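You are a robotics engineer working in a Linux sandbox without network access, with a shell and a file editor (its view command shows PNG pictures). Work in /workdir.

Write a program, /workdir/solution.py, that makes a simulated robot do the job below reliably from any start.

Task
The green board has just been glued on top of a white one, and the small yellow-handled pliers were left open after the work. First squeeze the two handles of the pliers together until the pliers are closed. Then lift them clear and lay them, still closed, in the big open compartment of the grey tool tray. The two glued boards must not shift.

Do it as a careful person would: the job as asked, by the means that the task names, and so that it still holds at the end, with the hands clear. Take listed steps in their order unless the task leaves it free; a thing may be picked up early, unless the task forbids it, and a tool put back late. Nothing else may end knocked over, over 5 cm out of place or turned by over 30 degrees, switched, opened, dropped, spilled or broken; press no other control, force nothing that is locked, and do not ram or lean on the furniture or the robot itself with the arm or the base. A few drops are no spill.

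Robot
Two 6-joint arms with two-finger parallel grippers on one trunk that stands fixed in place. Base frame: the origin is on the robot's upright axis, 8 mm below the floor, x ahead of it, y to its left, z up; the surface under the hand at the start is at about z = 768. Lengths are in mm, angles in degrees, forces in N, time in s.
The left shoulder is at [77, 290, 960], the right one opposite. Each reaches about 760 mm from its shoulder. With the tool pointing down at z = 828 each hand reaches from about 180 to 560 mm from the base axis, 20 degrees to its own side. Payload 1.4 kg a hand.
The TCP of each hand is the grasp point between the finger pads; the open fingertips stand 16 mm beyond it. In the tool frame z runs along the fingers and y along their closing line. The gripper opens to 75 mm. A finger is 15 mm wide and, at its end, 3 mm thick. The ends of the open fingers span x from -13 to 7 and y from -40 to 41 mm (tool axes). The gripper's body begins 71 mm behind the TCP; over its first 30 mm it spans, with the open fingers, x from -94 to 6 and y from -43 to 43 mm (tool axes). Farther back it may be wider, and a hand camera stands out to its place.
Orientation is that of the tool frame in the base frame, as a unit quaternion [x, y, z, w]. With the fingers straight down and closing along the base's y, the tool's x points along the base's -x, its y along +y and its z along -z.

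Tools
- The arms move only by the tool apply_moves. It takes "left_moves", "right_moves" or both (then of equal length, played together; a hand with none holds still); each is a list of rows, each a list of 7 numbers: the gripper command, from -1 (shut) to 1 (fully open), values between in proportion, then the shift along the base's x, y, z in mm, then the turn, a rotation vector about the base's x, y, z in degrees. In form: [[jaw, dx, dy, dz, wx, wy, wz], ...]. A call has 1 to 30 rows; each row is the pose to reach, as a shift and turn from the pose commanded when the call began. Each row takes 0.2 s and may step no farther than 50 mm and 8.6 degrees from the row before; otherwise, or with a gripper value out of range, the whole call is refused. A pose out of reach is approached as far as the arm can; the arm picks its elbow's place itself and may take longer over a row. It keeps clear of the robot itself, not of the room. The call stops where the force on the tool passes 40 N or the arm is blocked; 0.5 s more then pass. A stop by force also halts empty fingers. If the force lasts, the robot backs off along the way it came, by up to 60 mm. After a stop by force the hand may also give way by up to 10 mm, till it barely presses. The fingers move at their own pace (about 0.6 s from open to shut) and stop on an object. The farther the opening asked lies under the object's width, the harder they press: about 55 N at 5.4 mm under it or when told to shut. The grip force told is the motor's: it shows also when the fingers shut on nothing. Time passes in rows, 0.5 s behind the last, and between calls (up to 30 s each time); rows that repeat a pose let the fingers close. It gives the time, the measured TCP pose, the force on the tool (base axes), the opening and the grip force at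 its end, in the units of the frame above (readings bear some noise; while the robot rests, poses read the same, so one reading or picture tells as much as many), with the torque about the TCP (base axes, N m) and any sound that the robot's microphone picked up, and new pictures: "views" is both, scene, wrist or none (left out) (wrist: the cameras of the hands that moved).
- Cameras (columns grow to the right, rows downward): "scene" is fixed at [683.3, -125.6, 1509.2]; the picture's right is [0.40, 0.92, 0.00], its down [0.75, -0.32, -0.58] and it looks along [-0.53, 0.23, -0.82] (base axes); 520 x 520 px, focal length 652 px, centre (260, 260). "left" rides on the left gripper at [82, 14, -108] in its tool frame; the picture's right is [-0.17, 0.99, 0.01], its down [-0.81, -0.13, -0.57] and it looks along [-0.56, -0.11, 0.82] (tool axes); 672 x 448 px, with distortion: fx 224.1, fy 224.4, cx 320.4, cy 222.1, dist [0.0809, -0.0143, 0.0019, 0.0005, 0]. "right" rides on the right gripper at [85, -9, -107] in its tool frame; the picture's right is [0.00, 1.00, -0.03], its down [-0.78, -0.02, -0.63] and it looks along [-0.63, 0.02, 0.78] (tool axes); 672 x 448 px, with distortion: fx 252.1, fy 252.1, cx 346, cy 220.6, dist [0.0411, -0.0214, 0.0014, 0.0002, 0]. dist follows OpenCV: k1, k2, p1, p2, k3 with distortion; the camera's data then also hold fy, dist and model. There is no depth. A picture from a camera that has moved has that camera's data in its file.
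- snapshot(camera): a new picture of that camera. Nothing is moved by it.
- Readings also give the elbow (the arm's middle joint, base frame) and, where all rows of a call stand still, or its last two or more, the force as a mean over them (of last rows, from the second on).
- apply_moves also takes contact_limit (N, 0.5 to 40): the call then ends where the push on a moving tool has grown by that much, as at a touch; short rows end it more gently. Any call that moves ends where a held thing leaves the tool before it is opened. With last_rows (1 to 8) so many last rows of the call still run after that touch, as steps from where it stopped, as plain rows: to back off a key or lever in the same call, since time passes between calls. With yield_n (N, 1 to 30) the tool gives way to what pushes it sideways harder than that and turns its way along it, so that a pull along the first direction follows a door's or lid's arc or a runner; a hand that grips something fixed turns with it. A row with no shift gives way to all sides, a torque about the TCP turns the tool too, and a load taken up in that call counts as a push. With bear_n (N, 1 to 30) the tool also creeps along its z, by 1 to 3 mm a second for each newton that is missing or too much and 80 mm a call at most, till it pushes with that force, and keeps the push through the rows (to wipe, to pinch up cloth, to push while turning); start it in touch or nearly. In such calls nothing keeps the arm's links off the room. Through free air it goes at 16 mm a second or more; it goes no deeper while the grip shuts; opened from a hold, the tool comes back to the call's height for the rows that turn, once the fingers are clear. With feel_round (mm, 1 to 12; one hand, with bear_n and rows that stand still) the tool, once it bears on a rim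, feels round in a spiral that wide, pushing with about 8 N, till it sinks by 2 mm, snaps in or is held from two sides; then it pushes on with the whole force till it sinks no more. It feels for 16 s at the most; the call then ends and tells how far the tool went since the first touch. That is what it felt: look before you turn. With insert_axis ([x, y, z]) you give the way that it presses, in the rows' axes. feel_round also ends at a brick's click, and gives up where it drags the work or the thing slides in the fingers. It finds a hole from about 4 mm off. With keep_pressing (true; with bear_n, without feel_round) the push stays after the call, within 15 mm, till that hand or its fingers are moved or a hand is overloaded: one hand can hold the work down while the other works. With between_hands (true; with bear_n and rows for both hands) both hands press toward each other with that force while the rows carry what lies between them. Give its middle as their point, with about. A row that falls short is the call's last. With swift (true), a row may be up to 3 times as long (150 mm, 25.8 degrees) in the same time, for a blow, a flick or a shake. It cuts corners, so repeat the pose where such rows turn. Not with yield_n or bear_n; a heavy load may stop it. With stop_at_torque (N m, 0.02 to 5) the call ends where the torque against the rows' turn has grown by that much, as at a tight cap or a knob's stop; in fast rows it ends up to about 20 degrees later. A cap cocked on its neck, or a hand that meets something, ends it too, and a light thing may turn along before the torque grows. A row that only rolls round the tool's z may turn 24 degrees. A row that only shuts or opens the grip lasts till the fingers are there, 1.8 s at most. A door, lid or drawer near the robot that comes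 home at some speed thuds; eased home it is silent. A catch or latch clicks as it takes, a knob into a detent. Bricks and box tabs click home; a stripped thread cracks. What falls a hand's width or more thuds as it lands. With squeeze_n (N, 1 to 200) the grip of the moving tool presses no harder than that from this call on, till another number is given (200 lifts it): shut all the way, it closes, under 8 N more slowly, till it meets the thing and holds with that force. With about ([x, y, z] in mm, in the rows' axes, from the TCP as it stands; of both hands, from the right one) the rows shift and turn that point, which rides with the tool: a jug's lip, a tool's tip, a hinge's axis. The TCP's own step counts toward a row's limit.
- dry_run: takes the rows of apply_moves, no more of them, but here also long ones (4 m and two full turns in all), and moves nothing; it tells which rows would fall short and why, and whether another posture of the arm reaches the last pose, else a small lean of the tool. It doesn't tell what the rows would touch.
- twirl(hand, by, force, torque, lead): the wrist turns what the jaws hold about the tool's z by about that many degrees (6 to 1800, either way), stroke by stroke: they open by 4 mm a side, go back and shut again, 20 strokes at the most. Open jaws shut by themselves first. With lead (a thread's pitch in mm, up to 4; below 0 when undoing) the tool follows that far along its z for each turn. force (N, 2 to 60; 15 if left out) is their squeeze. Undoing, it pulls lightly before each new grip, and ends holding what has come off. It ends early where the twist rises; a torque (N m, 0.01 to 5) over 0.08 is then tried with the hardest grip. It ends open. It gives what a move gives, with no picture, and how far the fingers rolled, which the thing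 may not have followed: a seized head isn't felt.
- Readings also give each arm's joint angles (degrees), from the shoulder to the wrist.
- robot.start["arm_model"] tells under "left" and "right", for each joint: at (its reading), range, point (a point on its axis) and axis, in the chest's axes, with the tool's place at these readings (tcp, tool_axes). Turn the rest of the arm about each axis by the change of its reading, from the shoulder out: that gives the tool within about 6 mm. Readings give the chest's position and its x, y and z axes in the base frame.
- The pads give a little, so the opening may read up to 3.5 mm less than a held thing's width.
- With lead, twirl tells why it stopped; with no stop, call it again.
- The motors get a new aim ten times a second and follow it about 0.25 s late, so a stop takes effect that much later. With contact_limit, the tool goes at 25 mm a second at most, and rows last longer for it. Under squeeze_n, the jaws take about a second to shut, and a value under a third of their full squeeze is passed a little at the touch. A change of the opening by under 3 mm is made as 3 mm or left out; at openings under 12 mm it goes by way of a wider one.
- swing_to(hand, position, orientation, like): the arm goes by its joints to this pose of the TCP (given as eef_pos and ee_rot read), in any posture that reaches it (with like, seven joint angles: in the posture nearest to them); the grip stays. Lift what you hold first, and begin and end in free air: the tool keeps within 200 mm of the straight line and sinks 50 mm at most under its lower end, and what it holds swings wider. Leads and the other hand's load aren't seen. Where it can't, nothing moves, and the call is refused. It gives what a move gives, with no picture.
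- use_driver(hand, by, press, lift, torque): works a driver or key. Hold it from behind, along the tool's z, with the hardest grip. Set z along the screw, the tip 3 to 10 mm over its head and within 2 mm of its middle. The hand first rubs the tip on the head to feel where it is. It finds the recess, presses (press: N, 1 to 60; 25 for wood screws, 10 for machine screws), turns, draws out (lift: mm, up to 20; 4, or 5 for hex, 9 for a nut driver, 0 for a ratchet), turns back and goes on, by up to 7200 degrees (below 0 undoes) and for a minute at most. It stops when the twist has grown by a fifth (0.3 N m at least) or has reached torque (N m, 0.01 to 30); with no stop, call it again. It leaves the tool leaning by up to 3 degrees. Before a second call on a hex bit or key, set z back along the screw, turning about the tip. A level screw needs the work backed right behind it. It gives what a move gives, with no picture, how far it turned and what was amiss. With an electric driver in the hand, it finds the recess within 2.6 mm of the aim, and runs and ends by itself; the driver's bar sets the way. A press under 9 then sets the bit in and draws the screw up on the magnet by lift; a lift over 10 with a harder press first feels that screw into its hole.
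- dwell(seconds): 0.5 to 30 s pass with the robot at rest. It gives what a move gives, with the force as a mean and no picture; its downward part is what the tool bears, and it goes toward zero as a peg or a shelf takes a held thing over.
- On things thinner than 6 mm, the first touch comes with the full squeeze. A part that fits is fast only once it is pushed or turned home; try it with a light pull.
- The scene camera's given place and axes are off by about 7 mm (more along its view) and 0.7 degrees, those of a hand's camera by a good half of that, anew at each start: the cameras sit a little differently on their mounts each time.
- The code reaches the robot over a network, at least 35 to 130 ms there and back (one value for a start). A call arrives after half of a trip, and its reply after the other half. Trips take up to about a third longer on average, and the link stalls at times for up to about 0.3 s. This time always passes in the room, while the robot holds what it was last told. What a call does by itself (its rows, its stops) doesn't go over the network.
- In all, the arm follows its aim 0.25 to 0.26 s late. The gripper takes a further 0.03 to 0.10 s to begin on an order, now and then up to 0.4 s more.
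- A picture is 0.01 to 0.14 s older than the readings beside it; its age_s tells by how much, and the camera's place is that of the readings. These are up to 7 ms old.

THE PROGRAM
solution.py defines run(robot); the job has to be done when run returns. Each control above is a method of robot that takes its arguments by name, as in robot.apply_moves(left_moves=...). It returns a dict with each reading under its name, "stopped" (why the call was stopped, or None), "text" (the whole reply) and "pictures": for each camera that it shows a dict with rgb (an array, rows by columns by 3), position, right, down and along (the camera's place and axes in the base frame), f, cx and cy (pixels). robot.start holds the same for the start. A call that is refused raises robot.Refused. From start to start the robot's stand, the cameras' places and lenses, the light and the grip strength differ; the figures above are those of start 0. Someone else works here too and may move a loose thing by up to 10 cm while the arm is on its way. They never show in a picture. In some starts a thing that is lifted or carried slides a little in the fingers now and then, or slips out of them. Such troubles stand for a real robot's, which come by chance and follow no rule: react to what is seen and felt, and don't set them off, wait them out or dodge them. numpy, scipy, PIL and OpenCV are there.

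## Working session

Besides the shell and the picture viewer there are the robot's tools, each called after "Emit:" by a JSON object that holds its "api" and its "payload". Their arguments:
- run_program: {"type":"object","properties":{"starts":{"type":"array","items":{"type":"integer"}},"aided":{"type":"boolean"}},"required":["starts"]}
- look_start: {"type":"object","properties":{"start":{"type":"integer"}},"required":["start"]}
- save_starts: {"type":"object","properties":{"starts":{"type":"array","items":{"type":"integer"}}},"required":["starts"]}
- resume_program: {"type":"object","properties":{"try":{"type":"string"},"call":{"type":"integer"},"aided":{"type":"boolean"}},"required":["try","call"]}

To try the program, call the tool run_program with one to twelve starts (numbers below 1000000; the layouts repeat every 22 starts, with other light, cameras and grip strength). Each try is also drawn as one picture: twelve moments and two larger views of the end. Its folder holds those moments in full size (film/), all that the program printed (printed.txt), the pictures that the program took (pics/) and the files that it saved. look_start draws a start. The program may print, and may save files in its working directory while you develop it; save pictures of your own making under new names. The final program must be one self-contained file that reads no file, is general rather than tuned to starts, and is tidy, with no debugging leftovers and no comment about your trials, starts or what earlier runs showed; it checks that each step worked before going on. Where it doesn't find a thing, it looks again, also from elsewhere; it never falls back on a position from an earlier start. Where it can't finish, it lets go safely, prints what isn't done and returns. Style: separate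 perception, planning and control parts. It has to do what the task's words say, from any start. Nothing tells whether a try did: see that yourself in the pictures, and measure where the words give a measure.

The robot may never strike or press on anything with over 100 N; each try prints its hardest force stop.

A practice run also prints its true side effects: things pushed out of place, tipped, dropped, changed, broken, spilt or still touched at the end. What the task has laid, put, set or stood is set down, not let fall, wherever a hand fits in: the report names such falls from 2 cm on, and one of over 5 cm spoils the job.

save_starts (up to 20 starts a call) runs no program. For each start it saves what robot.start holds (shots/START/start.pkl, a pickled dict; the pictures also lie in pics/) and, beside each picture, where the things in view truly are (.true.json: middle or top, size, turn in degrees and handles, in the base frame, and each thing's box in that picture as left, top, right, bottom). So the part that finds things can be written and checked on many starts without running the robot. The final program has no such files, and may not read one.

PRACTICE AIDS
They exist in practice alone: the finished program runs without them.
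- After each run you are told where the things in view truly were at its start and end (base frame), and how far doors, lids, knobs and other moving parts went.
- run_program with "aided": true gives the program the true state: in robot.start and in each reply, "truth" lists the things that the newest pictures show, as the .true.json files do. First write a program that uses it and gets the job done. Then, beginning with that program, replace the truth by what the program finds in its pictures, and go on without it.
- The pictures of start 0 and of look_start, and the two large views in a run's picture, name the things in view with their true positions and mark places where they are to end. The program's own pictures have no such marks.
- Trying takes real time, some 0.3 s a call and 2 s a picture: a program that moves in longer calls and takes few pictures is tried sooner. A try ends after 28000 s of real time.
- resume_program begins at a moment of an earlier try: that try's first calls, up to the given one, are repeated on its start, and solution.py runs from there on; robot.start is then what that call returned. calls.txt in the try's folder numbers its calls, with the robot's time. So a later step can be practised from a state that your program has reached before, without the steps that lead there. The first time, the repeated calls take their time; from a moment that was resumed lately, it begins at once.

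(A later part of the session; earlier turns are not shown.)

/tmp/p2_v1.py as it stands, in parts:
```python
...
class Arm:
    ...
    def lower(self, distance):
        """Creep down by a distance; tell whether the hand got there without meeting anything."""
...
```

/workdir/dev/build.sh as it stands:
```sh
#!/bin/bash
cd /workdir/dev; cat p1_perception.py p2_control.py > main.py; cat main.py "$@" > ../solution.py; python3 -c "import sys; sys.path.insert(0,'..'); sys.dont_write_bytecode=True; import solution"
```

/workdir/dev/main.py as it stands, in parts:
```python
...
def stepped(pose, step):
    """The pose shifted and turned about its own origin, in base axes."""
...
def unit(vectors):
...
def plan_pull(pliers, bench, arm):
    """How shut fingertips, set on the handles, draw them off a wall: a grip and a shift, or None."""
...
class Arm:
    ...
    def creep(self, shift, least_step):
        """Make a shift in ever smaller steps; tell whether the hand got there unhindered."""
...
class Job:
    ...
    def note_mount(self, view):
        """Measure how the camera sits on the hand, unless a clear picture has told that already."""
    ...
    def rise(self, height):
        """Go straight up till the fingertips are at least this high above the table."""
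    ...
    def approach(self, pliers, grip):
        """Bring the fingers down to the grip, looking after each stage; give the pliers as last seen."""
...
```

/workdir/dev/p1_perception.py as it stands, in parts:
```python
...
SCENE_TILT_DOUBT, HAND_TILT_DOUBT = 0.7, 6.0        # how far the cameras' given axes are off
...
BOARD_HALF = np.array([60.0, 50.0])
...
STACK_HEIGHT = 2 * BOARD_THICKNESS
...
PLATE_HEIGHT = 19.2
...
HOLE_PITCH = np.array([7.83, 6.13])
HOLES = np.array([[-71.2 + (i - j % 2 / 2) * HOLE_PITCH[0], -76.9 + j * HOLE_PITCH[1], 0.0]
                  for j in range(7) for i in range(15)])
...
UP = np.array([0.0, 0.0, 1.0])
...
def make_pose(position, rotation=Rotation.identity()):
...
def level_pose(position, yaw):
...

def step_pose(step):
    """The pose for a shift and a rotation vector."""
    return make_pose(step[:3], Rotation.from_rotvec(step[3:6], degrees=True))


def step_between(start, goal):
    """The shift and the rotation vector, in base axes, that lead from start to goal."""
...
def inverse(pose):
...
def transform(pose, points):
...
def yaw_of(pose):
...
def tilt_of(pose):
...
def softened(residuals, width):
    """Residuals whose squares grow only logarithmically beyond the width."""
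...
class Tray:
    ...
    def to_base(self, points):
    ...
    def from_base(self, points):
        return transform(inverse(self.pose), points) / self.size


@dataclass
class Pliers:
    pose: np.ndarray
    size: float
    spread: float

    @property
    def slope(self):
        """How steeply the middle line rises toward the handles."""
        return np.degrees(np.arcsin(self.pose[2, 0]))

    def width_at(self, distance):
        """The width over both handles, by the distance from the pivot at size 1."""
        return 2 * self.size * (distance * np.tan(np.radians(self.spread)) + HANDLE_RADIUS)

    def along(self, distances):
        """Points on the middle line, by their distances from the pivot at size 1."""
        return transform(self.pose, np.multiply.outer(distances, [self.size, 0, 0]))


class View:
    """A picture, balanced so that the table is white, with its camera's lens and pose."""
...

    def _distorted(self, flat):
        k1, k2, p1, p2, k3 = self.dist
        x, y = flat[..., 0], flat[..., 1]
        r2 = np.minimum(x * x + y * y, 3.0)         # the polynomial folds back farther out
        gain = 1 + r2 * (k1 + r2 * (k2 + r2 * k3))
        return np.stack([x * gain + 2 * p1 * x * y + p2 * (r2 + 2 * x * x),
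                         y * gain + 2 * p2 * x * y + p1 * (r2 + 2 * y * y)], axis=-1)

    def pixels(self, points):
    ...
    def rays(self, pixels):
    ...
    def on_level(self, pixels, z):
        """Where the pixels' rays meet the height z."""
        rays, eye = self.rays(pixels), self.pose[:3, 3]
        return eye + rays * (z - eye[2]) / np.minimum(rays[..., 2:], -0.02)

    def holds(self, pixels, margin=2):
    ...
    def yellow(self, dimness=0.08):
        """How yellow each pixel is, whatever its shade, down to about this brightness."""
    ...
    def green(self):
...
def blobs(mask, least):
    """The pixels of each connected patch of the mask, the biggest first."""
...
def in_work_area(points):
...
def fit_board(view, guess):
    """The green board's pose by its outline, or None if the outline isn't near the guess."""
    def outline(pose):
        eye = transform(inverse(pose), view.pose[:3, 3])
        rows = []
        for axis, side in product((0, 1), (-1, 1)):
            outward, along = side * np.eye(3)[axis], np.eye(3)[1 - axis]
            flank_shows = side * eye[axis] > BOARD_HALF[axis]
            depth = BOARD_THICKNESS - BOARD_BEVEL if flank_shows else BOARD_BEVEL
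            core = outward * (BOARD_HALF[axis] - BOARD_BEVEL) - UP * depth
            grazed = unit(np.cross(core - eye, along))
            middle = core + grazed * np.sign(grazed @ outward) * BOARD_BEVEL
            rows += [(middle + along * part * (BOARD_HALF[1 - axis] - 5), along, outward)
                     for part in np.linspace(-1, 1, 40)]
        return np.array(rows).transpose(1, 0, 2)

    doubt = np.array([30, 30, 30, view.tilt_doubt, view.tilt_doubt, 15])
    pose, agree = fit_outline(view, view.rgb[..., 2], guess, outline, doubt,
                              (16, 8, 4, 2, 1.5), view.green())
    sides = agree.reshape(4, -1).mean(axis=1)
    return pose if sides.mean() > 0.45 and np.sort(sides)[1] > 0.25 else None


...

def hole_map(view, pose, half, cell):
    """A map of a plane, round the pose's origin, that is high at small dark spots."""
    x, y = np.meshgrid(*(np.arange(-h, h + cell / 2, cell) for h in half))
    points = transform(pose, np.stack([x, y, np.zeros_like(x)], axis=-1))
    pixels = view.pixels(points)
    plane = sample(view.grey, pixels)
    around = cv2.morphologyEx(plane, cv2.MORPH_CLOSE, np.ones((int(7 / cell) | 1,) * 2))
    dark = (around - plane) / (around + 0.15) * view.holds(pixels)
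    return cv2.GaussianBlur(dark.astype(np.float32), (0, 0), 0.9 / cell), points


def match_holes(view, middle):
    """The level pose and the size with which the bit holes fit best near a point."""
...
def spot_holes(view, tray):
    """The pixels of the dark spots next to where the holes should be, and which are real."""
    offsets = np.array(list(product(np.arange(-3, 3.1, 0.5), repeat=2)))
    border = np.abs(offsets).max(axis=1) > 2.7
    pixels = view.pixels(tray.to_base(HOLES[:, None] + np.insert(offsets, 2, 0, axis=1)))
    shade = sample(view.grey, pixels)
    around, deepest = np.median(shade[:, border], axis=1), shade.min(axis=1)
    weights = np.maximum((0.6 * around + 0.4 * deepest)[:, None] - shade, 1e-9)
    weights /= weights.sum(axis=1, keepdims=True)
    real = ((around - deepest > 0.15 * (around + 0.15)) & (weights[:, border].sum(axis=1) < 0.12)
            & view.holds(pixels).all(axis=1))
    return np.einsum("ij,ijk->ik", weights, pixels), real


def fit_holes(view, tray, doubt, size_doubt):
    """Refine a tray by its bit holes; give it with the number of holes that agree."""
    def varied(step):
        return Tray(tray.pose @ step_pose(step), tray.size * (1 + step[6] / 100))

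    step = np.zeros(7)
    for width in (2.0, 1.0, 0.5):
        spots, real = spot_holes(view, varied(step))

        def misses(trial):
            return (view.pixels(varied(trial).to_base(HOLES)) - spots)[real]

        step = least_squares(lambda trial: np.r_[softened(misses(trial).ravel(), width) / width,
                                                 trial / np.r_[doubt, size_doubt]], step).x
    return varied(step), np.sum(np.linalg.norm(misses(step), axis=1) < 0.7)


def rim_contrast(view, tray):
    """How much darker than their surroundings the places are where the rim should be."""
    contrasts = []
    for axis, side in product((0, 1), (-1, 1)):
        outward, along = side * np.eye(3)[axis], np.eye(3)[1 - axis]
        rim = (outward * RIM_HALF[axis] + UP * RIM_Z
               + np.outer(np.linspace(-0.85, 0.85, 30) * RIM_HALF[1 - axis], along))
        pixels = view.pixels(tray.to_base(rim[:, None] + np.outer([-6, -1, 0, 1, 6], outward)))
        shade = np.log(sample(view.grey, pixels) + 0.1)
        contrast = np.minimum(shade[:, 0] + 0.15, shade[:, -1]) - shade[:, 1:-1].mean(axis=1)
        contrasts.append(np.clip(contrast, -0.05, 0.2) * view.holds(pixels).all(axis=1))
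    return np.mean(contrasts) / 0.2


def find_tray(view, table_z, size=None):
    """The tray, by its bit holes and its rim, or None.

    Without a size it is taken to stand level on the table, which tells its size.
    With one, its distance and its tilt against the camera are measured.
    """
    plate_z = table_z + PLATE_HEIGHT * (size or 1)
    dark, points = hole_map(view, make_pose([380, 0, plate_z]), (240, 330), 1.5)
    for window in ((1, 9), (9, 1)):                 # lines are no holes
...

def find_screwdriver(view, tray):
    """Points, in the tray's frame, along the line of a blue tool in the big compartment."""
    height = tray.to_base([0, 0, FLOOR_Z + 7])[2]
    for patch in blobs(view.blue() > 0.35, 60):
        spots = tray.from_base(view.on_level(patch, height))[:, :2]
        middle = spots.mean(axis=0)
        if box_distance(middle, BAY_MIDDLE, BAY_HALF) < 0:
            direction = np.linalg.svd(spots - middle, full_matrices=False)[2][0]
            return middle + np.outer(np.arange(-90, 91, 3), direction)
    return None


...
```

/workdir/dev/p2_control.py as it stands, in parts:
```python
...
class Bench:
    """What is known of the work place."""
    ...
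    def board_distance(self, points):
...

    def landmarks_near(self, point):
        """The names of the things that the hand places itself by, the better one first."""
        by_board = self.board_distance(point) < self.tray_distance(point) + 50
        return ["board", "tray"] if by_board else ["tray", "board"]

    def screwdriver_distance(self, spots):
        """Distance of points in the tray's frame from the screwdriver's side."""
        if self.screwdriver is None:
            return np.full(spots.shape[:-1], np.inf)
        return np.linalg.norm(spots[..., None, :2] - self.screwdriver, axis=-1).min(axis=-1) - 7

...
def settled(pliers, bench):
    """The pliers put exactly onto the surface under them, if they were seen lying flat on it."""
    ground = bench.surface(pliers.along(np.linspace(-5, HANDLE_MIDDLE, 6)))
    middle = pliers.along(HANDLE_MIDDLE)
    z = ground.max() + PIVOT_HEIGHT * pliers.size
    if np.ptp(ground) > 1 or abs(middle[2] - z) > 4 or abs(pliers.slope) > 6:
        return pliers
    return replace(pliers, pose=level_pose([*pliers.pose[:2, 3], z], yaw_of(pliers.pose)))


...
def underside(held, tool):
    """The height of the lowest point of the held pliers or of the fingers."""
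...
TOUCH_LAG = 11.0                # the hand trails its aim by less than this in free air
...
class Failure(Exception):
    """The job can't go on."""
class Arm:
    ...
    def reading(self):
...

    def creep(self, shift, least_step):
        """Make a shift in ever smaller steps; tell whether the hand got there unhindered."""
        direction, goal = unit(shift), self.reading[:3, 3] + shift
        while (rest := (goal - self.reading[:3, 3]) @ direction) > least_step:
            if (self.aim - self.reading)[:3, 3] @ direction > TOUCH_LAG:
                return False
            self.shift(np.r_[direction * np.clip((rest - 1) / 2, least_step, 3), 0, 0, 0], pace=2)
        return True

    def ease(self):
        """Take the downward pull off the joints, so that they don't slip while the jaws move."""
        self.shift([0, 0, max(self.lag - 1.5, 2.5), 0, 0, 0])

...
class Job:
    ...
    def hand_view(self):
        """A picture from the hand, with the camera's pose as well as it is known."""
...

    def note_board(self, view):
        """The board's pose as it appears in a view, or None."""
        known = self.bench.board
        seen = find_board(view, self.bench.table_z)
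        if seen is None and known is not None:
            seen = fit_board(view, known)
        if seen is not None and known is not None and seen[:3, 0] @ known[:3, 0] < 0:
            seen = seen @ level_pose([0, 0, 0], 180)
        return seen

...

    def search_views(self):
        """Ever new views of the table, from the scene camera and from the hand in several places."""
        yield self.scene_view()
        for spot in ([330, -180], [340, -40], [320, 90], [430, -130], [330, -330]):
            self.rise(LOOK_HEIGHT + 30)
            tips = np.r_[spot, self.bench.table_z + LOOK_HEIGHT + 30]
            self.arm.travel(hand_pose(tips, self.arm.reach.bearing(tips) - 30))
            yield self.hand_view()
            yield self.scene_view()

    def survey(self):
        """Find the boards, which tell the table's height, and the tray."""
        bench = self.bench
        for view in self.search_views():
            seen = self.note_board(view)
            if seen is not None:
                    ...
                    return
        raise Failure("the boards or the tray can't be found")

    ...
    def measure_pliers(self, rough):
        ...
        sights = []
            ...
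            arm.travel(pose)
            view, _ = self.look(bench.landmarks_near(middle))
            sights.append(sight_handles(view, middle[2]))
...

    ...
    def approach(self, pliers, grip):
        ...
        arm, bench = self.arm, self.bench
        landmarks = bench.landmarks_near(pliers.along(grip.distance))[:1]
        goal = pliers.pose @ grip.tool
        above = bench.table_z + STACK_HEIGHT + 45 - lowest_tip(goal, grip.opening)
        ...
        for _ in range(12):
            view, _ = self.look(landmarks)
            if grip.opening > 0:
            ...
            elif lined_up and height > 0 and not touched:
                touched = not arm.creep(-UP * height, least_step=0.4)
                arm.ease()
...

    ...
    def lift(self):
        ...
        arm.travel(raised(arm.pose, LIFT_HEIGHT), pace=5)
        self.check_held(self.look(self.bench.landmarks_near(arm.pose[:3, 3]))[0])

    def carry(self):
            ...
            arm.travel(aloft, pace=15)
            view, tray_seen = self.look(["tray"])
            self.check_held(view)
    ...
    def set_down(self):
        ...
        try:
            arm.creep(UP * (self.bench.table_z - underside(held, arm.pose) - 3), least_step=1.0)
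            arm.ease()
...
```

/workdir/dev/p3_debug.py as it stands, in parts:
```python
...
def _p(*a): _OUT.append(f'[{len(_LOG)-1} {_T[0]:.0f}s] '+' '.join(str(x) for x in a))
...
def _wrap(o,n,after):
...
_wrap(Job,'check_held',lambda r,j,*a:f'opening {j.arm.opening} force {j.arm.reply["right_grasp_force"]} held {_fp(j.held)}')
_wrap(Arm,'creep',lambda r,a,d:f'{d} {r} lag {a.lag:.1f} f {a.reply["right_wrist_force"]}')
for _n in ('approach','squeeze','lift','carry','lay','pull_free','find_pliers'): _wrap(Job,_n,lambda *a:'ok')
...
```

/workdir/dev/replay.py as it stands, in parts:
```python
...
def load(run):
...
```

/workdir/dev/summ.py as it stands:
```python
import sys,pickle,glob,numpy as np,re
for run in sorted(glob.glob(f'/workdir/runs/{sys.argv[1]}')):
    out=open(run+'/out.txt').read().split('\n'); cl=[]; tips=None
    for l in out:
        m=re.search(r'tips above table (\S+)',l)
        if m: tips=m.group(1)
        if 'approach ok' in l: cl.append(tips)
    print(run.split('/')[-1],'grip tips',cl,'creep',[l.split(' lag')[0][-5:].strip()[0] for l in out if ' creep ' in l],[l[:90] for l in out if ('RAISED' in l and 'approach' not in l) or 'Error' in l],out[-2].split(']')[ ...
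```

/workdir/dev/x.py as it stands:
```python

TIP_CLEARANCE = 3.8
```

View /tmp/a.png

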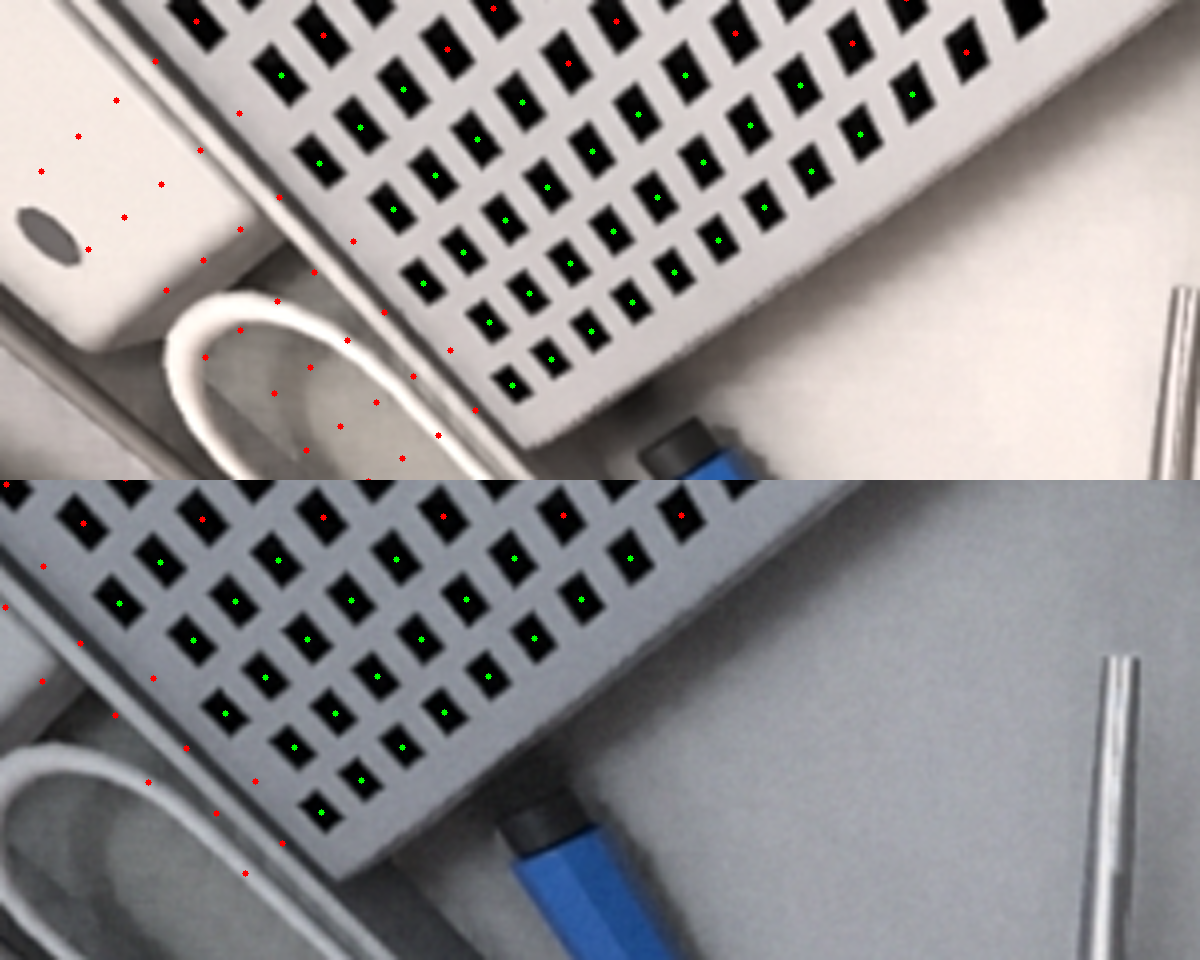

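```bash
cd /workdir/dev && python3 tr.py 014_start20 20 430 | grep small | sed 's/lag.*F/F/' | cut -c1-120 | awk 'NR<8 || NR%4==0' | head -40;  python3 tr.py 014_start22 20 430 | grep small | sed 's/lag.*F/F/' | cut -c1-140 | head; python3 tr.py 012_start39 20 430 | grep small | sed 's/lag.*F/F/' | cut -c1-140 | head -5
```

```text
25 [391.3 -97.1 797.3] F [-0.3  0.4  0.9] 13.2 small [ 385 -117  782 -172    0]
26 [388.1 -98.7 838.9] F [ 0.6 -0.1 -2.5] 13.2 small [ 382 -119  823 -172    1]
28 [369.4 -56.5 841.3] F [4.3 4.  0.4] 0.0 small [334 -46 767 122  53]
29 [367.9 -58.4 889.3] F [-2.9 -1.8 -1.2] 0.0 small [337 -37 758 125   0]
64 [361.7 -33.8 777.6] F [2.7 2.2 4.6] 0.0 small [337 -38 757 126   8]
65 [361.9 -34.8 777.5] F [2.8 3.5 4.7] 0.0 small [337 -38 757 126  10]
66 [362.  -35.3 777.5] F [2.5 3.9 4.8] 0.0 small [337 -38 757 126  11]
68 [359.8 -39.5 860.8] F [-0.9 -1.  -3.3] 0.0 small [337 -37 758 125   0]
148 [363.2 -27.6 779.1] F [ 0.4 -0.6 -1.2] 0.0 small [336 -37 758 125   0]
220 [358.7 -38.  777.8] F [4.5 3.8 3.6] 0.0 small [334 -40 757 124  10]
278 [361.4 -34.6 777.7] F [2.6 2.7 3.9] 0.0 small [334 -40 758 123   0]
314 [360.2 -39.8 777.6] F [2.3 4.1 4. ] 0.0 small [332 -43 758 122   3]
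24 [412.7 -76.1 810.6] F [-4.8 -3.5  0.2] 12.9 small [ 407  -96  797 -173    1]
25 [411.2 -77.3 851.4] F [ 3.4  1.7 -3.5] 12.9 small [ 405  -97  837 -173    1]
27 [360.2  31.6 855.3] F [2.4 2.6 0. ] 0.0 small [ 396   14  795 -138    7] grey [ 367  104  781 -176    0]
53 [391.5  38.1 804.7] F [0.9 2.3 1.6] 13.7 small [ 397   13  795 -140    7]
54 [389.3  37.  844.5] F [-1.1 -1.  -3.1] 13.7 small [ 396   12  834 -140    8]
56 [326.2 147.8 835.8] F [2.2 7.9 1.1] 13.7 small [ 345  127  822 -105    5]
58 [325.7 150.7 821.9] F [ -4.9 -11.1  -0.6] 13.7 small [ 342  129  809 -113    4]
59 [327.2 150.8 803. ] F [2.3 3.4 0.7] 13.7 small [ 342  128  789 -114    4]
61 [326.1 148.1 794.9] F [ 0.  -0.5 -1.1] 13.7 small [ 341  126  781 -114    4]
62 [326.7 149.4 794.9] F [ 1.1  1.7 -0.7] 13.7 small [ 342  127  781 -114    4]
23 [379.1 -94.7 804.2] F [ 0.2 -0.8  0.4] 13.3 small [ 378 -118  788 -171    0]
25 [376.5 -96.6 820.8] F [-0.4 -0.2 -2.3] 13.1 small [ 375 -120  804 -171    1]
27 [348.2 -19.9 824.9] F [ 0.2  0.  -0.7] 0.0 small [367 -39 764 137   0]
```

```bash
cd /workdir/dev && cp p1_perception.py /tmp/p1_v2.py && cp p2_control.py /tmp/p2_v2.py && cat > /tmp/ed.py <<'E'
import re
def sub(s,a,b):
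    assert s.count(a)==1,(s.count(a),a); return s.replace(a,b)
def between(s,a,b,new):
    i=s.index(a); j=s.index(b,i); return s[:i]+new+s[j:]
E
cat > /tmp/e1.py <<'E'
exec(open('/tmp/ed.py').read())
s=open('p1_perception.py').read()
s=sub(s,'''    """The green board's pose by its outline, or None if the outline isn't near the guess."""''','''    """The green board's pose near a guess, and how much of its worst side agrees."""''')
s=between(s,'''    sides = agree.reshape(4, -1).mean(axis=1)''','def hole_map','''    return pose, agree.reshape(4, -1).mean(axis=1).min() * (tilt_of(pose) < 12)


def find_board(view, table_z, known):
    """The green board's pose, where it is known to be or anywhere else in the picture, or None."""
    top = table_z + STACK_HEIGHT
    guesses = [] if known is None else [known]
    for patch in blobs((view.green() > 0.15) | (view.yellow() > 0.3), 800):
        spots = view.on_level(patch, top - 3)
        middle, sides, yaw = cv2.minAreaRect(spots[:, :2].astype(np.float32))
        misfit = np.sort(sides)[::-1] / (2 * BOARD_HALF) - 1
        if in_work_area(middle) and np.abs(misfit).max() < 0.3:
            guesses += [level_pose([*middle, top], yaw + turn) for turn in (0, 90)]
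    pose, agreement = max((fit_board(view, guess) for guess in guesses),
                          key=lambda fit: fit[1], default=(None, 0))
    if agreement < 0.25:
        return None
    reversed_ = known is not None and pose[:3, 0] @ known[:3, 0] < 0
    return pose @ level_pose([0, 0, 0], 180 * reversed_)


''')
s=sub(s,'''    """The pixels of the dark spots next to where the holes should be, and which are real."""''','''    """The dark spots next to where the holes should be, which are real, and which are in view."""''')
s=sub(s,'''    real = ((around - deepest > 0.15 * (around + 0.15)) & (weights[:, border].sum(axis=1) < 0.12)
            & view.holds(pixels).all(axis=1))
    return np.einsum("ij,ijk->ik", weights, pixels), real
''','''    real = (around - deepest > 0.15 * (around + 0.15)) & (weights[:, border].sum(axis=1) < 0.12)
    in_view = view.holds(pixels).all(axis=1)
    return np.einsum("ij,ijk->ik", weights, pixels), real & in_view, in_view
''')
s=between(s,'def fit_holes','def rim_contrast','''def fit_holes(view, tray):
    """Refine a tray's pose by its bit holes; give the tray and the number of holes that agree."""
    def varied(step):
        return replace(tray, pose=tray.pose @ step_pose(step))

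    step, doubt = np.zeros(6), np.array([20, 20, 20, 5, 5, 10])
    for width in (2.0, 1.0, 0.5):
        spots, real, _ = spot_holes(view, varied(step))

        def misses(trial):
            return (view.pixels(varied(trial).to_base(HOLES)) - spots)[real]

        step = least_squares(lambda trial: np.r_[softened(misses(trial).ravel(), width) / width,
                                                 trial / doubt], step).x
    return varied(step), np.sum(np.linalg.norm(misses(step), axis=1) < 0.7)


''')
s=between(s,'def find_tray','def find_screwdriver','''def tray_likeness(view, tray):
    """How well the holes and the rim of a tray match the picture, as a number of holes."""
    _, real, in_view = spot_holes(view, tray)
    return real.sum() - 0.3 * np.sum(in_view & ~real) + 25 * rim_contrast(view, tray)


def find_tray(view, table_z, size):
    """The tray of this size, by its bit holes and its rim, or None."""
    dark, points = hole_map(view, make_pose([380, 0, table_z + PLATE_HEIGHT]), (240, 330), 1.5)
    for window in ((1, 9), (9, 1)):                 # lines are no holes
        dark = dark - cv2.morphologyEx(dark, cv2.MORPH_OPEN, np.ones(window))
    density = cv2.GaussianBlur(dark, (0, 0), 9)
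    for _ in range(3):
        row, column = np.unravel_index(density.argmax(), density.shape)
        cv2.circle(density, (int(column), int(row)), 40, 0, -1)
        tray, agreeing = fit_holes(view, match_holes(view, points[row, column]))
        if agreeing < 15:
            continue

        # The holes repeat, so the pattern's ends and the rim have to tell which is which.
        middle = HOLES.mean(axis=0) + [HOLE_PITCH[0] * 3 / 14, 0, 0]
        shifts = [np.r_[HOLE_PITCH * [i + j % 2 / 2, j], 0]
                  for i, j in product(range(-9, 10), range(-3, 4))]
        choices = [replace(tray, pose=tray.pose @ level_pose((middle + shift) * tray.size, turn)
                           @ make_pose(-middle * tray.size))
                   for shift, turn in product(shifts, (0, 180))]
        tray = max(choices, key=lambda choice: tray_likeness(view, choice))

        tray, agreeing = fit_holes(view, tray.scaled(view.eye, size / tray.size))
        enough = np.clip(0.7 * spot_holes(view, tray)[2].sum(), 18, 35)
        if agreeing >= enough and rim_contrast(view, tray) > 0.1 and tilt_of(tray.pose) < 12:
            return tray
    return None


def share_table(board, tray):
    """Whether the boards and the tray, as they were seen, stand on the same plane."""
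    seen = inverse(tray.pose) @ board
    return tilt_of(seen) < 1.5 and abs(seen[2, 3] + PLATE_HEIGHT * tray.size - STACK_HEIGHT) < 6


''')
s=sub(s,'''        return transform(inverse(self.pose), points) / self.size
''','''        return transform(inverse(self.pose), points) / self.size

    def scaled(self, eye, ratio):
        """The tray that is so many times as big and looks the same from the eye."""
        return Tray(make_pose((self.pose[:3, 3] - eye) * (ratio - 1)) @ self.pose, self.size * ratio)

    def stood_on(self, table_z, eye):
        """The tray that stands level on the table and looks the same from the eye."""
        foot = self.to_base(HOLES.mean(axis=0) - UP * PLATE_HEIGHT)
        tray = self.scaled(eye, (table_z - eye[2]) / (foot[2] - eye[2]))
        return replace(tray, pose=levelled(tray.pose, table_z + PLATE_HEIGHT * tray.size))
''')
s=sub(s,'''def step_pose(step):''','''def levelled(pose, z):
    return level_pose([*pose[:2, 3], z], yaw_of(pose))


def step_pose(step):''')
s=sub(s,'''    def _distorted(self, flat):''','''    @property
    def eye(self):
        return self.pose[:3, 3]

    def _distorted(self, flat):''')
s=s.replace("view.pose[:3, 3]","view.eye").replace("rays, eye = self.rays(pixels), self.pose[:3, 3]\n        return eye + rays * (z - eye[2])","rays = self.rays(pixels)\n        return self.eye + rays * (z - self.eye[2])")
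open('p1_perception.py','w').write(s)

s=open('p2_control.py').read()
s=between(s,'    def landmarks_near','    def screwdriver_distance','')
s=sub(s,"level_pose([*pliers.pose[:2, 3], z], yaw_of(pliers.pose))","levelled(pliers.pose, z)")
s=between(s,'    def note_board','    def search_views','''    def note_tray(self, view, tray):
        bench = self.bench
        bench.tray = tray.stood_on(bench.table_z, view.eye)
        line = find_screwdriver(view, bench.tray)
        bench.screwdriver = bench.screwdriver if line is None else line

    def place_hand(self, view, seen, known):
        """Correct the hand and its view so that a thing is seen where it is known to be.

        If the thing was moved, only its height and tilt count. Gives the correction.
        """
        moved = levelled(seen, known[2, 3])
        change = np.abs(step_between(known, moved))
        correction = (moved if change[:2].max() > 10 or change[5] > 3 else known) @ inverse(seen)
        self.arm.error = inverse(self.arm.reading) @ correction @ self.arm.pose
        view.pose = correction @ view.pose
        return correction

    def look(self):
        """Take a picture from the hand and place the hand by it; tell also if the tray showed."""
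        bench, view = self.bench, self.hand_view()
        board = find_board(view, bench.table_z, bench.board)
        tray = find_tray(view, bench.table_z, bench.tray.size)
        board_shows = board is not None and (not tray or share_table(board, tray))
        if board_shows and (not tray or bench.board_distance(self.arm.pose[:3, 3]) < 15):
            correction = self.place_hand(view, board, bench.board)
        elif tray:
            correction = self.place_hand(view, tray.pose, bench.tray.pose)
        else:
            return view, False
        if board_shows:
            bench.board = levelled(correction @ board, bench.board[2, 3])
        if tray:
            self.note_tray(view, replace(tray, pose=correction @ tray.pose))
        return view, tray is not None

''')
s=between(s,'''            seen = self.note_board(view)''','''        raise Failure("the boards or''','''            board = find_board(view, bench.table_z, None)
            if board is not None:
                bench.board, bench.table_z = levelled(board, board[2, 3]), board[2, 3] - STACK_HEIGHT
                view.pose = bench.board @ inverse(board) @ view.pose
                if tray := find_tray(view, bench.table_z, 1.0):
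                    return self.note_tray(view, tray)
''')
s=sub(s,"self.look(bench.landmarks_near(middle))","self.look()")
s=sub(s,"        landmarks = bench.landmarks_near(pliers.along(grip.distance))[:1]\n","")
s=sub(s,"self.look(landmarks)","self.look()")
s=sub(s,"self.look(self.bench.landmarks_near(arm.pose[:3, 3]))","self.look()")
s=sub(s,'self.look(["tray"])',"self.look()")
open('p2_control.py','w').write(s)
E
python3 /tmp/e1.py && ./build.sh p3_debug.py && cat > b5.py <<'E'
"""replay the looks of logged runs through the current look()"""
import glob,sys
from b1 import *
class A:
    @property
    def pose(s): return s.reading@s.error
def job(g):
    out=[]; j=Job.__new__(Job); j.arm=A(); R=pickle.load(open(g,'rb'))[:24]; r=R[0]
    j.bench=Bench(r['table'],r['board'],Tray(*r['tray'])); j.arm.error=r['e0']; by=[]
    ph=j.place_hand; j.place_hand=lambda v,s,k:(by.append('B' if k is j.bench.board else 'T'),ph(v,s,k))[1]
    for r in R:
        j.arm.reading=r['reading']; v=View(r['pic'],HAND_TILT_DOUBT); v.pose=j.arm.pose@r['mount']; j.hand_view=lambda:v; by.clear()
        _,ts=j.look(); d=step_between(j.arm.reading,j.arm.pose)
        out.append(f"{r['i']}{''.join(by)}{'' if ts else 'x'}({d[2]:.1f} {d[3]:.1f} {d[4]:.1f} {j.bench.tray.size*100:.1f})")
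    return r['run'][9:]+': '+' '.join(out)
if __name__=='__main__':
    from multiprocessing import Pool
    with Pool(2) as p: print('\n'.join(p.map(job,[g for a in sys.argv[1:] for g in sorted(glob.glob(f'/workdir/runs/{a}/looks.pkl'))])))
E
export OMP_NUM_THREADS=1; time python3 b5.py '013_start1[038]' 013_start39 '014*'
```

```text
10: 6B(-0.8 -1.9 2.0 100.6) 8B(-2.1 -2.5 1.1 99.9) 11B(-1.6 -2.4 1.5 100.0) 13B(-1.4 -2.4 1.4 100.2) 15B(-1.3 -2.4 1.4 100.1) 28B(-1.4 -2.3 1.5 100.1) 32B(-1.9 -2.2 1.4 100.0) 34T(-3.7 -3.0 0.1 100.0) 54T(-3.7 -3.4 0.5 100.0) 56T(-4.4 -3.3 -0.2 100.0)
13: 6B(-7.8 -0.4 -2.7 98.4) 8B(-8.7 -0.0 -2.8 98.3) 11B(-8.4 -0.2 -2.8 98.3) 13B(-8.7 -0.1 -2.8 98.1) 15B(-8.8 -0.1 -2.8 98.2) 24B(-8.8 -0.1 -2.9 98.0) 28B(-9.3 -0.2 -2.9 98.1) 30T(-10.0 1.0 -2.8 98.1) 53T(-11.0 0.6 -2.9 98.1) 55T(-11.2 0.9 -2.9 98.1)
18: 6B(-8.6 -1.1 0.6 104.4) 8B(-8.7 -1.4 0.7 104.6) 11B(-8.7 -1.9 0.4 104.0) 13B(-8.6 -1.9 0.4 104.0) 15B(-8.4 -1.9 0.4 104.1) 24B(-8.7 -1.8 0.2 104.0) 28B(-9.3 -1.8 0.4 103.9) 30T(-11.6 -2.0 -0.7 103.9) 49T(-11.9 -2.4 -0.5 103.9) 51T(-12.8 -2.5 -0.9 103.9)
39: 6B(-2.0 -2.6 1.5 104.0) 8B(-2.8 -3.0 1.2 104.0) 11B(-2.7 -3.1 1.0 103.9) 13B(-2.4 -3.3 1.0 103.5) 15B(-2.6 -3.2 1.0 103.6) 24B(-2.6 -3.2 1.0 103.5) 28B(-3.4 -3.2 1.1 103.6) 30T(-6.7 -4.2 -0.6 103.6) 32T(-6.5 -4.0 -0.6 103.6) 57T(-6.1 -3.9 -0.4 103.6) 59T(-7.0 -4.0 -0.7 103.6)
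19: 6B(2.4 1.4 -1.0 102.6) 8B(0.7 1.1 -1.6 101.4) 11B(1.8 0.9 -1.2 101.9) 13B(1.9 1.0 -1.4 101.9) 15B(1.6 1.0 -1.3 102.1) 27B(1.6 1.0 -1.2 102.0) 30B(0.7 1.1 -1.6 102.0) 32T(-1.6 0.7 -0.6 102.0) 49T(-1.0 0.7 -0.6 102.0) 51T(-1.3 0.8 -1.0 102.0)
20: 6B(1.0 1.5 0.7 104.9) 8B(0.0 0.9 1.1 104.3) 11B(0.4 0.9 1.1 104.4) 13B(0.5 0.9 1.1 104.4) 15B(0.4 1.0 1.0 104.3) 24B(0.2 0.8 1.1 104.1) 27B(-0.1 1.1 1.1 104.6) 33T(1.5 1.0 1.1 104.6) 35T(1.3 1.0 1.2 104.6) 38T(1.5 0.7 1.4 104.6) 40T(1.0 0.6 1.2 104.6) 43T(1.5 0.8 1.2 104.6) 45T(1.5 0.7 1.2 104.6) 47T(1.6 0.8 1.3 104.6) 49T(1.8 0.8 1.3 104.6) 58T(1.3 0.7 1.3 104.6) 72T(1.6 0.9 1.4 104.6) 74T(1.3 0.4 1.3 104.6) 77T(1.6 0.7 1.3 104.6) 79T(1.5 0.8 1.3 104.6) 81T(1.6 0.8 1.3 104.6) 83T(1.7 0.8 1.3 104.6) 93T(1.3 0.8 1.3 104.6) 107T(1.6 0.8 1.4 104.6)
21: 6B(-16.4 1.3 -0.2 100.4) 8B(-17.5 0.8 -0.4 99.3) 11B(-16.7 0.9 -0.1 99.6) 13B(-16.5 0.9 0.0 99.7) 15B(-16.6 1.1 0.0 99.7) 23B(-16.7 1.0 0.1 99.9) 26B(-17.2 1.0 -0.2 99.7) 28T(-20.5 0.4 -0.1 99.7) 45T(-20.3 0.3 0.2 99.7) 47T(-21.2 0.2 0.1 99.7)
22: 6B(-3.6 -0.2 0.9 99.5) 8B(-4.5 -0.8 0.4 98.7) 11B(-3.7 -0.7 0.7 99.1) 13B(-3.4 -0.5 0.7 99.1) 15B(-3.5 -0.6 0.8 99.0) 23B(-3.8 -0.6 0.4 98.7) 26B(-4.4 -0.6 0.7 99.1) 32T(-4.6 -1.3 0.4 99.1) 34T(-4.7 -1.3 0.1 99.1) 37T(-4.6 -1.4 0.2 99.1) 39T(-4.7 -1.3 0.3 99.1) 41T(-4.1 -1.2 0.1 99.1) 52T(-4.6 -1.1 0.3 99.1) 55T(-5.3 -1.3 0.2 99.1) 57T(-7.7 -1.6 0.1 99.1) 75T(-8.2 -1.5 0.4 99.1) 77T(-7.5 -1.6 0.1 99.1)
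real	1m26.268s
user	2m33.741s
sys	0m0.943s
```

```bash
cd /workdir/dev && cat > p4_resume.py <<'E'

# ---- resume support
_ORIG=_pk.load(open('/workdir/runs/'+open('/workdir/dev/resume.txt').read().strip()+'/log.pkl','rb'))[0][2]
_init=Job.__init__
def _init2(j,robot):
    _p('keys',[k for k in robot.start if not k.startswith(('left','right'))])
    robot.start={**_ORIG,**{k:v for k,v in robot.start.items() if k!='pictures'}}; _init(j,robot)
    now=j.arm.reply; j.arm.reply=_ORIG; j.note_mount(View(_ORIG['pictures']['right'],HAND_TILT_DOUBT)); j.arm.reply=now; j.mount_agreement=1
Job.__init__=_init2
E
cat > x1.py <<'E'

def _pull(j,pliers):
    arm=j.arm
    grip,shift=plan_pull(pliers,j.bench,arm)
    D=_DS.pop(0)
    grip=replace(grip,tool=make_pose([(D-grip.distance)*pliers.size,0,3])@grip.tool)
    j.approach(pliers,grip); arm.creep(-UP*12,least_step=1.0)
    for k in range(9): arm.shift(np.r_[unit(shift)*3,0,0,0],pace=2)
    j.look(); arm.shift(np.r_[-unit(shift)*12+UP*12,0,0,0],pace=3); j.rise(60); j.look()
    raise Failure('exp')
Job.pull_free=_pull
_pg=plan_grip
plan_grip=lambda *a:None
E
echo 014_start20 > resume.txt; (echo "_DS=[52]"; cat x1.py) > x.py; ./build.sh p3_debug.py p4_resume.py x.py
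```

```text
(no output)
```

Emit:
{"api": "resume_program", "payload": {"try": "runs/014_start20", "call": 29, "aided": true}}

```text
start 20: the program ran to its end; ended at 124 s after 42 calls; force stops 0; side effects: small pliers was let fall 4 cm into its place; picture: runs/015_start20/film.png
truly, at the start (base frame, mm): small pliers middle [387.0, -117.0, 782.0], turned -178.0 degrees; pliers handle middle [381.0, -107.0, 782.0], turned to 0.0 degrees (shut -16.0, open 3.0); grey tool tray top [309.0, 113.0, 756.0], turned -178.0 degrees; green printed cover middle [387.0, -117.0, 772.0], turned -178.0 degrees; white printed plaque middle [387.0, -117.0, 760.0], turned -178.0 degrees; blue screwdriver middle [366.0, 111.0, 765.0], turned -178.0 degrees; grey tool tray middle [332.0, 81.0, 767.0], turned -178.0 degrees; crochet hook middle [439.0, 200.0, 756.0], turned -178.0 degrees; white yarn skein middle [515.0, 53.0, 792.0], turned -9.0 degrees; white yarn length middle [506.0, 211.0, 761.0]; hex driver middle [601.0, 201.0, 759.0], turned -178.0 degrees; white printed bracket middle [651.0, -270.0, 775.0], turned -178.0 degrees
truly, at the end (base frame, mm): small pliers middle [337.0, -37.0, 758.0], turned 125.0 degrees; pliers handle middle [343.0, -32.0, 758.0], turned to -16.0 degrees (shut -16.0, open 3.0); grey tool tray top [309.0, 113.0, 756.0], turned -178.0 degrees; green printed cover middle [387.0, -117.0, 772.0], turned -178.0 degrees; white printed plaque middle [387.0, -117.0, 760.0], turned -178.0 degrees; grey tool tray middle [332.0, 81.0, 767.0], turned -178.0 degrees; blue screwdriver middle [366.0, 111.0, 765.0], turned -178.0 degrees; white yarn skein middle [515.0, 53.0, 792.0], turned -9.0 degrees; crochet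 hook middle [439.0, 200.0, 756.0], turned -178.0 degrees; white yarn length middle [506.0, 211.0, 761.0]; hex driver middle [601.0, 201.0, 759.0], turned -178.0 degrees; white printed bracket middle [651.0, -270.0, 775.0], turned -178.0 degrees
truly, parts that move: pliers handle turns from -16 (shut) to 3 (open) degrees: 0 at the start, -16 to 0 on the way, -16 at the end; tweezer leg turns from 0 (shut) to 6 (open) degrees: -0 at the start, -0 to -0 on the way, -0 at the end
Trying again: the hand doesn't settle at the handles.
Traceback (most recent call last):
  File "solution.py", line 1300, in run
    try: _run(_Rec(robot))
         ~~~~^^^^^^^^^^^^^
  File "solution.py", line 1253, in run
    job.perform()
    ~~~~~~~~~~~^^
  File "solution.py", line 1229, in perform
    self.pull_free(pliers)
    ~~~~~~~~~~~~~~^^^^^^^^
  File "solution.py", line 1317, in _pull
    D=_DS.pop(0)
IndexError: pop from empty list
```

```bash
cd /workdir/dev && cut -c1-200 ../runs/015_start20/out.txt | head -30; python3 tr.py 015_start20 8 34
```

```text
[0 0s] keys ['stopped', 'text', 'time_s', 'chest position', 'chest axes', 'truth', 'pictures', 'arm_model']
[0 0s] find_fingers [ 0.6 -2.3 -4.2  0.1  0.   0.4] 1.00
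[2 48s] survey [ 396.3 -115.9  778.4] tray [359.3  81.5 774.6] 1.4 1.051
[4 52s] fit_pliers 1 [326.2 -32.7 759.4] yaw -0.3 slope 0.0 size 0.910 spread 4.7 r4.0 c0.01
[6 56s] look True err [ 5.6 -2.9  0.1  1.7  0.6  1.9] tips above table 98.9 tilt 0.9 lag 4.5 tcp [345.5 -68.  870.8]
[8 60s] look True err [ 7.9 -3.5  0.1  0.4  1.4  1.6] tips above table 106.0 tilt 1.4 lag 12.0 tcp [343.2   2.1 878.2]
[8 60s] fit_pliers 2 [331.2 -34.8 759.8] yaw 0.9 slope 1.4 size 0.895 spread 4.8 r4.2 c0.02
[8 60s] find_pliers ok
[8 60s] plan_pull (40, array([  0.2, -12.5,  -0. ]))
[11 66s] look True err [ 7.4 -2.6  1.   0.5  1.5  1.8] tips above table 82.8 tilt 1.5 lag 12.9 tcp [379.4 -32.  854.2]
[13 70s] look True err [ 7.4 -2.4  0.9  0.7  1.3  1.8] tips above table 58.4 tilt 0.7 lag 13.6 tcp [378.  -32.7 829.7]
[15 74s] look True err [ 7.7 -2.9  1.1  0.8  1.3  1.8] tips above table 33.9 tilt 0.5 lag 14.0 tcp [378.2 -33.2 805.2]
[17 78s] look True err [ 7.7 -2.7  0.9  1.   1.3  1.9] tips above table 21.4 tilt 0.6 lag 13.6 tcp [377.7 -35.1 792.7]
[17 78s] creep [ -0.   -0.  -10.3] False lag 13.6 f [-1.7, 0.1, 1.7]
[19 82s] look True err [ 7.9 -2.6  0.6  0.9  1.3  1.8] tips above table 22.0 tilt 1.6 lag 2.5 tcp [374.3 -38.1 793.4]
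[21 85s] look True err [ 7.6 -2.2  0.3  0.9  1.3  1.8] tips above table 48.1 tilt 2.1 lag -0.0 tcp [373.4 -38.8 819.6]
[23 90s] look True err [ 7.7 -3.2  1.1  0.7  1.4  1.9] tips above table 37.1 tilt 1.4 lag 13.3 tcp [382.9 -31.7 808.5]
[25 93s] look True err [ 8.7 -4.1  1.1  0.9  1.2  1.6] tips above table 21.1 tilt 0.5 lag 12.4 tcp [379.4 -34.7 792.4]
[25 93s] creep [ -0.   -0.  -10.1] False lag 12.4 f [-0.6, -1.7, 1.0]
[27 97s] look True err [ 8.8 -4.   0.8  0.9  1.4  1.6] tips above table 22.8 tilt 1.0 lag 3.6 tcp [375.1 -37.8 794.2]
[29 101s] look True err [ 8.6 -3.9  0.5  1.   1.3  1.6] tips above table 47.2 tilt 1.4 lag 0.1 tcp [374.2 -38.4 818.6]
[31 105s] look True err [ 8.7 -4.4  0.9  0.8  1.4  1.7] tips above table 35.9 tilt 1.4 lag 13.4 tcp [383.1 -31.3 807.2]
[33 108s] look True err [ 9.  -4.1  0.9  1.   1.4  1.6] tips above table 21.8 tilt 0.5 lag 13.2 tcp [378.3 -33.6 793. ]
[33 108s] creep [ -0.   -0.  -10.7] False lag 13.2 f [0.8, -0.7, 1.6]
[34 111s] approach RAISED the hand doesn't settle at the handles
[37 116s] fit_pliers 1 [332.3 -35.5 759.4] yaw 0.9 slope 0.0 size 0.918 spread 4.6 r4.2 c0.01
[39 118s] look True err [ 7.3 -2.5  0.1  0.9  1.2  1.7] tips above table 98.3 tilt 1.1 lag 4.8 tcp [345.6 -57.3 870.2]
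[41 121s] look True err [ 7.7 -3.4  0.4  0.6  1.5  1.7] tips above table 105.6 tilt 1.2 lag 10.6 tcp [345.9 -11.  877.2]
[41 121s] fit_pliers 2 [331.5 -34.8 759.4] yaw 0.8 slope 1.3 size 0.895 spread 4.7 r4.1 c0.02
[41 121s] find_pliers ok
8 [335.3   5.6 878.1] lag [ 1.4  0.3 12. ] F [-3.4 -5.  -0.9] 75.0
9 [372.9 -28.5 871.9] lag [ 3.1  2.3 11.6] F [4.6 3.6 1.1] 0.0
10 [372.2 -29.  854.4] lag [ 2.4  1.8 14.1] F [0.5 0.1 2.5] 0.0
11 [372.  -29.4 853.2] lag [ 2.2  1.4 12.9] F [-1.  -1.3  0.4] 0.0
12 [370.6 -30.2 828.9] lag [ 2.4  2.7 13.7] F [0.7 1.2 0.9] 0.0
13 [370.6 -30.3 828.8] lag [ 2.4  2.6 13.6] F [0.2 0.  1.7] 0.0
14 [370.5 -30.3 804. ] lag [ 2.5  4.  13.9] F [-0.3  0.6  1.7] 0.0
15 [370.5 -30.3 804.1] lag [ 2.5  4.  14. ] F [0.2 1.4 2.5] 0.0
16 [370.1 -32.4 791.8] lag [ 2.6  2.8 13.6] F [0.2 1.6 1.7] 0.0
17 [370.  -32.4 791.8] lag [ 2.5  2.8 13.6] F [-1.7  0.1  1.7] 0.0
18 [366.4 -35.5 792.9] lag [-1.1 -0.3  2.6] F [ 1.6  0.2 -1.6] 0.0
19 [366.4 -35.5 792.8] lag [-1.1 -0.3  2.5] F [ 0.3  0.4 -1.4] 0.0
20 [365.8 -36.7 819.4] lag [-1.7 -1.5  0.1] F [ 2.2  2.  -3. ] 0.0
21 [365.8 -36.6 819.3] lag [-1.7 -1.4 -0. ] F [ 0.4  1.1 -1.7] 0.0
22 [375.2 -28.5 807.4] lag [ 3.2  2.  13.3] F [-0.8 -0.2  1.9] 0.0
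23 [375.2 -28.5 807.4] lag [ 3.2  2.  13.3] F [-0.4  0.   0.9] 0.0
24 [371.2 -30.7 792.2] lag [ 4.3  2.3 13.3] F [-5.5 -4.1  1.8] 0.0
25 [370.7 -30.6 791.3] lag [ 3.8  2.4 12.4] F [-0.6 -1.7  1. ] 0.0
26 [366.4 -33.7 793.5] lag [-0.5 -0.7  3.7] F [-0.4 -0.7 -1.2] 0.0
27 [366.3 -33.8 793.4] lag [-0.6 -0.8  3.6] F [-1.1 -1.5 -1.6] 0.0
28 [365.6 -34.6 818.2] lag [-1.3 -1.6  0.2] F [ 1.4 -0.1 -2.5] 0.0
29 [365.6 -34.5 818.1] lag [-1.3 -1.5  0.1] F [ 0.8 -0.2 -2. ] 0.0
30 [374.4 -26.9 806.3] lag [ 3.9  1.8 13.4] F [-1.1 -1.   2. ] 0.0
31 [374.4 -26.9 806.3] lag [ 3.9  1.8 13.4] F [-0.9 -1.1  2. ] 0.0
32 [369.3 -29.5 792. ] lag [ 4.1  2.  13.1] F [-1.1  0.4  2.2] 0.0
33 [369.3 -29.5 792.1] lag [ 4.1  2.  13.2] F [ 0.8 -0.7  1.6] 0.0
34 [364.2 -32.9 793.5] lag [-1.  -1.4  2.9] F [-1.6 -1.2 -1.8] 0.0
```

```bash
cd /workdir/dev && cat > /tmp/e2.py <<'E'
exec(open('/tmp/ed.py').read())
s=open('p2_control.py').read()
s=between(s,'    def creep(','    def ease','''    def lower(self, depth, least_step):
        """Sink in ever smaller steps; tell whether a touch ended it early."""
        goal = self.reading[2, 3] - depth
        touch_lag = max(self.lag + 4, TOUCH_LAG)
        while (rest := self.reading[2, 3] - goal) > least_step:
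            if self.lag > touch_lag:
                return True
            self.shift([0, 0, -np.clip((rest - 1) / 2, least_step, 3), 0, 0, 0], pace=2)
        return False

''')
s=sub(s,"not arm.creep(-UP * height, least_step=0.4)","arm.lower(height, least_step=0.4)")
s=sub(s,"arm.creep(UP * (self.bench.table_z - underside(held, arm.pose) - 3), least_step=1.0)","arm.lower(underside(held, arm.pose) - self.bench.table_z + 3, least_step=1.0)")
open('p2_control.py','w').write(s)
s=open('p3_debug.py').read()
s=sub(s,"_wrap(Arm,'creep',lambda r,a,d:f'{d} {r}","_wrap(Arm,'lower',lambda r,a,d:f'{d:.1f} {r}")
open('p3_debug.py','w').write(s)
s=open('summ.py').read().replace('creep','lower'); open('summ.py','w').write(s)
s=open('x1.py').read().replace('arm.creep(-UP*12,','arm.lower(12,'); open('x1.py','w').write(s)
E
python3 /tmp/e2.py; cat > p4_resume.py <<'E'

# ---- resume support
_rn,_rc=open('/workdir/dev/resume.txt').read().split()
_OL=_pk.load(open('/workdir/runs/'+_rn+'/log.pkl','rb')); _ORIG=_OL[0][2]
_init=Job.__init__
def _init2(j,robot):
    robot.start={**_ORIG,**{k:v for k,v in robot.start.items() if k!='pictures'}}; _init(j,robot); a=j.arm
    now=a.reply; a.reply=_ORIG; j.note_mount(View(_ORIG['pictures']['right'],HAND_TILT_DOUBT)); j.mount_agreement=1; aim=a.reading
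    for n,k,r in _OL[1:int(_rc)+1]:
        if 'right_moves' in k:
            a.reply=r; aim=a.reading if r['stopped'] else stepped(aim,np.array(k['right_moves'][-1][1:]))
    a.reply=now; a.aim=aim
Job.__init__=_init2
E
echo 014_start20 29 > resume.txt; (echo "_DS=[52,52]"; cat x1.py) > x.py; ./build.sh p3_debug.py p4_resume.py x.py; sed -n 27,31p ../runs/014_start20/calls.txt | cut -c1-100
```

```text
27 39.1 s apply_moves
28 45.1 s apply_moves
29 46.8 s apply_moves
30 48.4 s apply_moves
31 49.2 s apply_moves
```

Emit:
{"api": "resume_program", "payload": {"try": "runs/014_start20", "call": 29, "aided": true}}

```text
start 20: the program ran to its end; ended at 114 s after 48 calls; force stops 0; side effects: small pliers was let fall 4 cm into its place; picture: runs/016_start20/film.png
truly, at the start (base frame, mm): small pliers middle [387.0, -117.0, 782.0], turned -178.0 degrees; pliers handle middle [381.0, -107.0, 782.0], turned to 0.0 degrees (shut -16.0, open 3.0); grey tool tray top [309.0, 113.0, 756.0], turned -178.0 degrees; green printed cover middle [387.0, -117.0, 772.0], turned -178.0 degrees; white printed plaque middle [387.0, -117.0, 760.0], turned -178.0 degrees; blue screwdriver middle [366.0, 111.0, 765.0], turned -178.0 degrees; grey tool tray middle [332.0, 81.0, 767.0], turned -178.0 degrees; crochet hook middle [439.0, 200.0, 756.0], turned -178.0 degrees; white yarn skein middle [515.0, 53.0, 792.0], turned -9.0 degrees; white yarn length middle [506.0, 211.0, 761.0]; hex driver middle [601.0, 201.0, 759.0], turned -178.0 degrees; white printed bracket middle [651.0, -270.0, 775.0], turned -178.0 degrees
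truly, at the end (base frame, mm): small pliers middle [336.0, -48.0, 758.0], turned 119.0 degrees; pliers handle middle [343.0, -43.0, 758.0], turned to -14.8 degrees (shut -16.0, open 3.0); grey tool tray top [309.0, 113.0, 756.0], turned -178.0 degrees; green printed cover middle [387.0, -117.0, 772.0], turned -178.0 degrees; white printed plaque middle [387.0, -117.0, 760.0], turned -178.0 degrees; grey tool tray middle [332.0, 81.0, 767.0], turned -178.0 degrees; blue screwdriver middle [366.0, 111.0, 765.0], turned -178.0 degrees; white yarn skein middle [515.0, 53.0, 792.0], turned -9.0 degrees; crochet hook middle [439.0, 200.0, 756.0], turned -178.0 degrees; white yarn length middle [506.0, 211.0, 761.0]; hex driver middle [601.0, 201.0, 759.0], turned -178.0 degrees; white printed bracket middle [651.0, -270.0, 775.0], turned -178.0 degrees
truly, parts that move: pliers handle turns from -16 (shut) to 3 (open) degrees: 0 at the start, -16 to 0 on the way, -14.8 at the end; tweezer leg turns from 0 (shut) to 6 (open) degrees: -0 at the start, -0 to -0 on the way, -0 at the end
Not done: the pliers don't lie closed in the tray, because exp.
```

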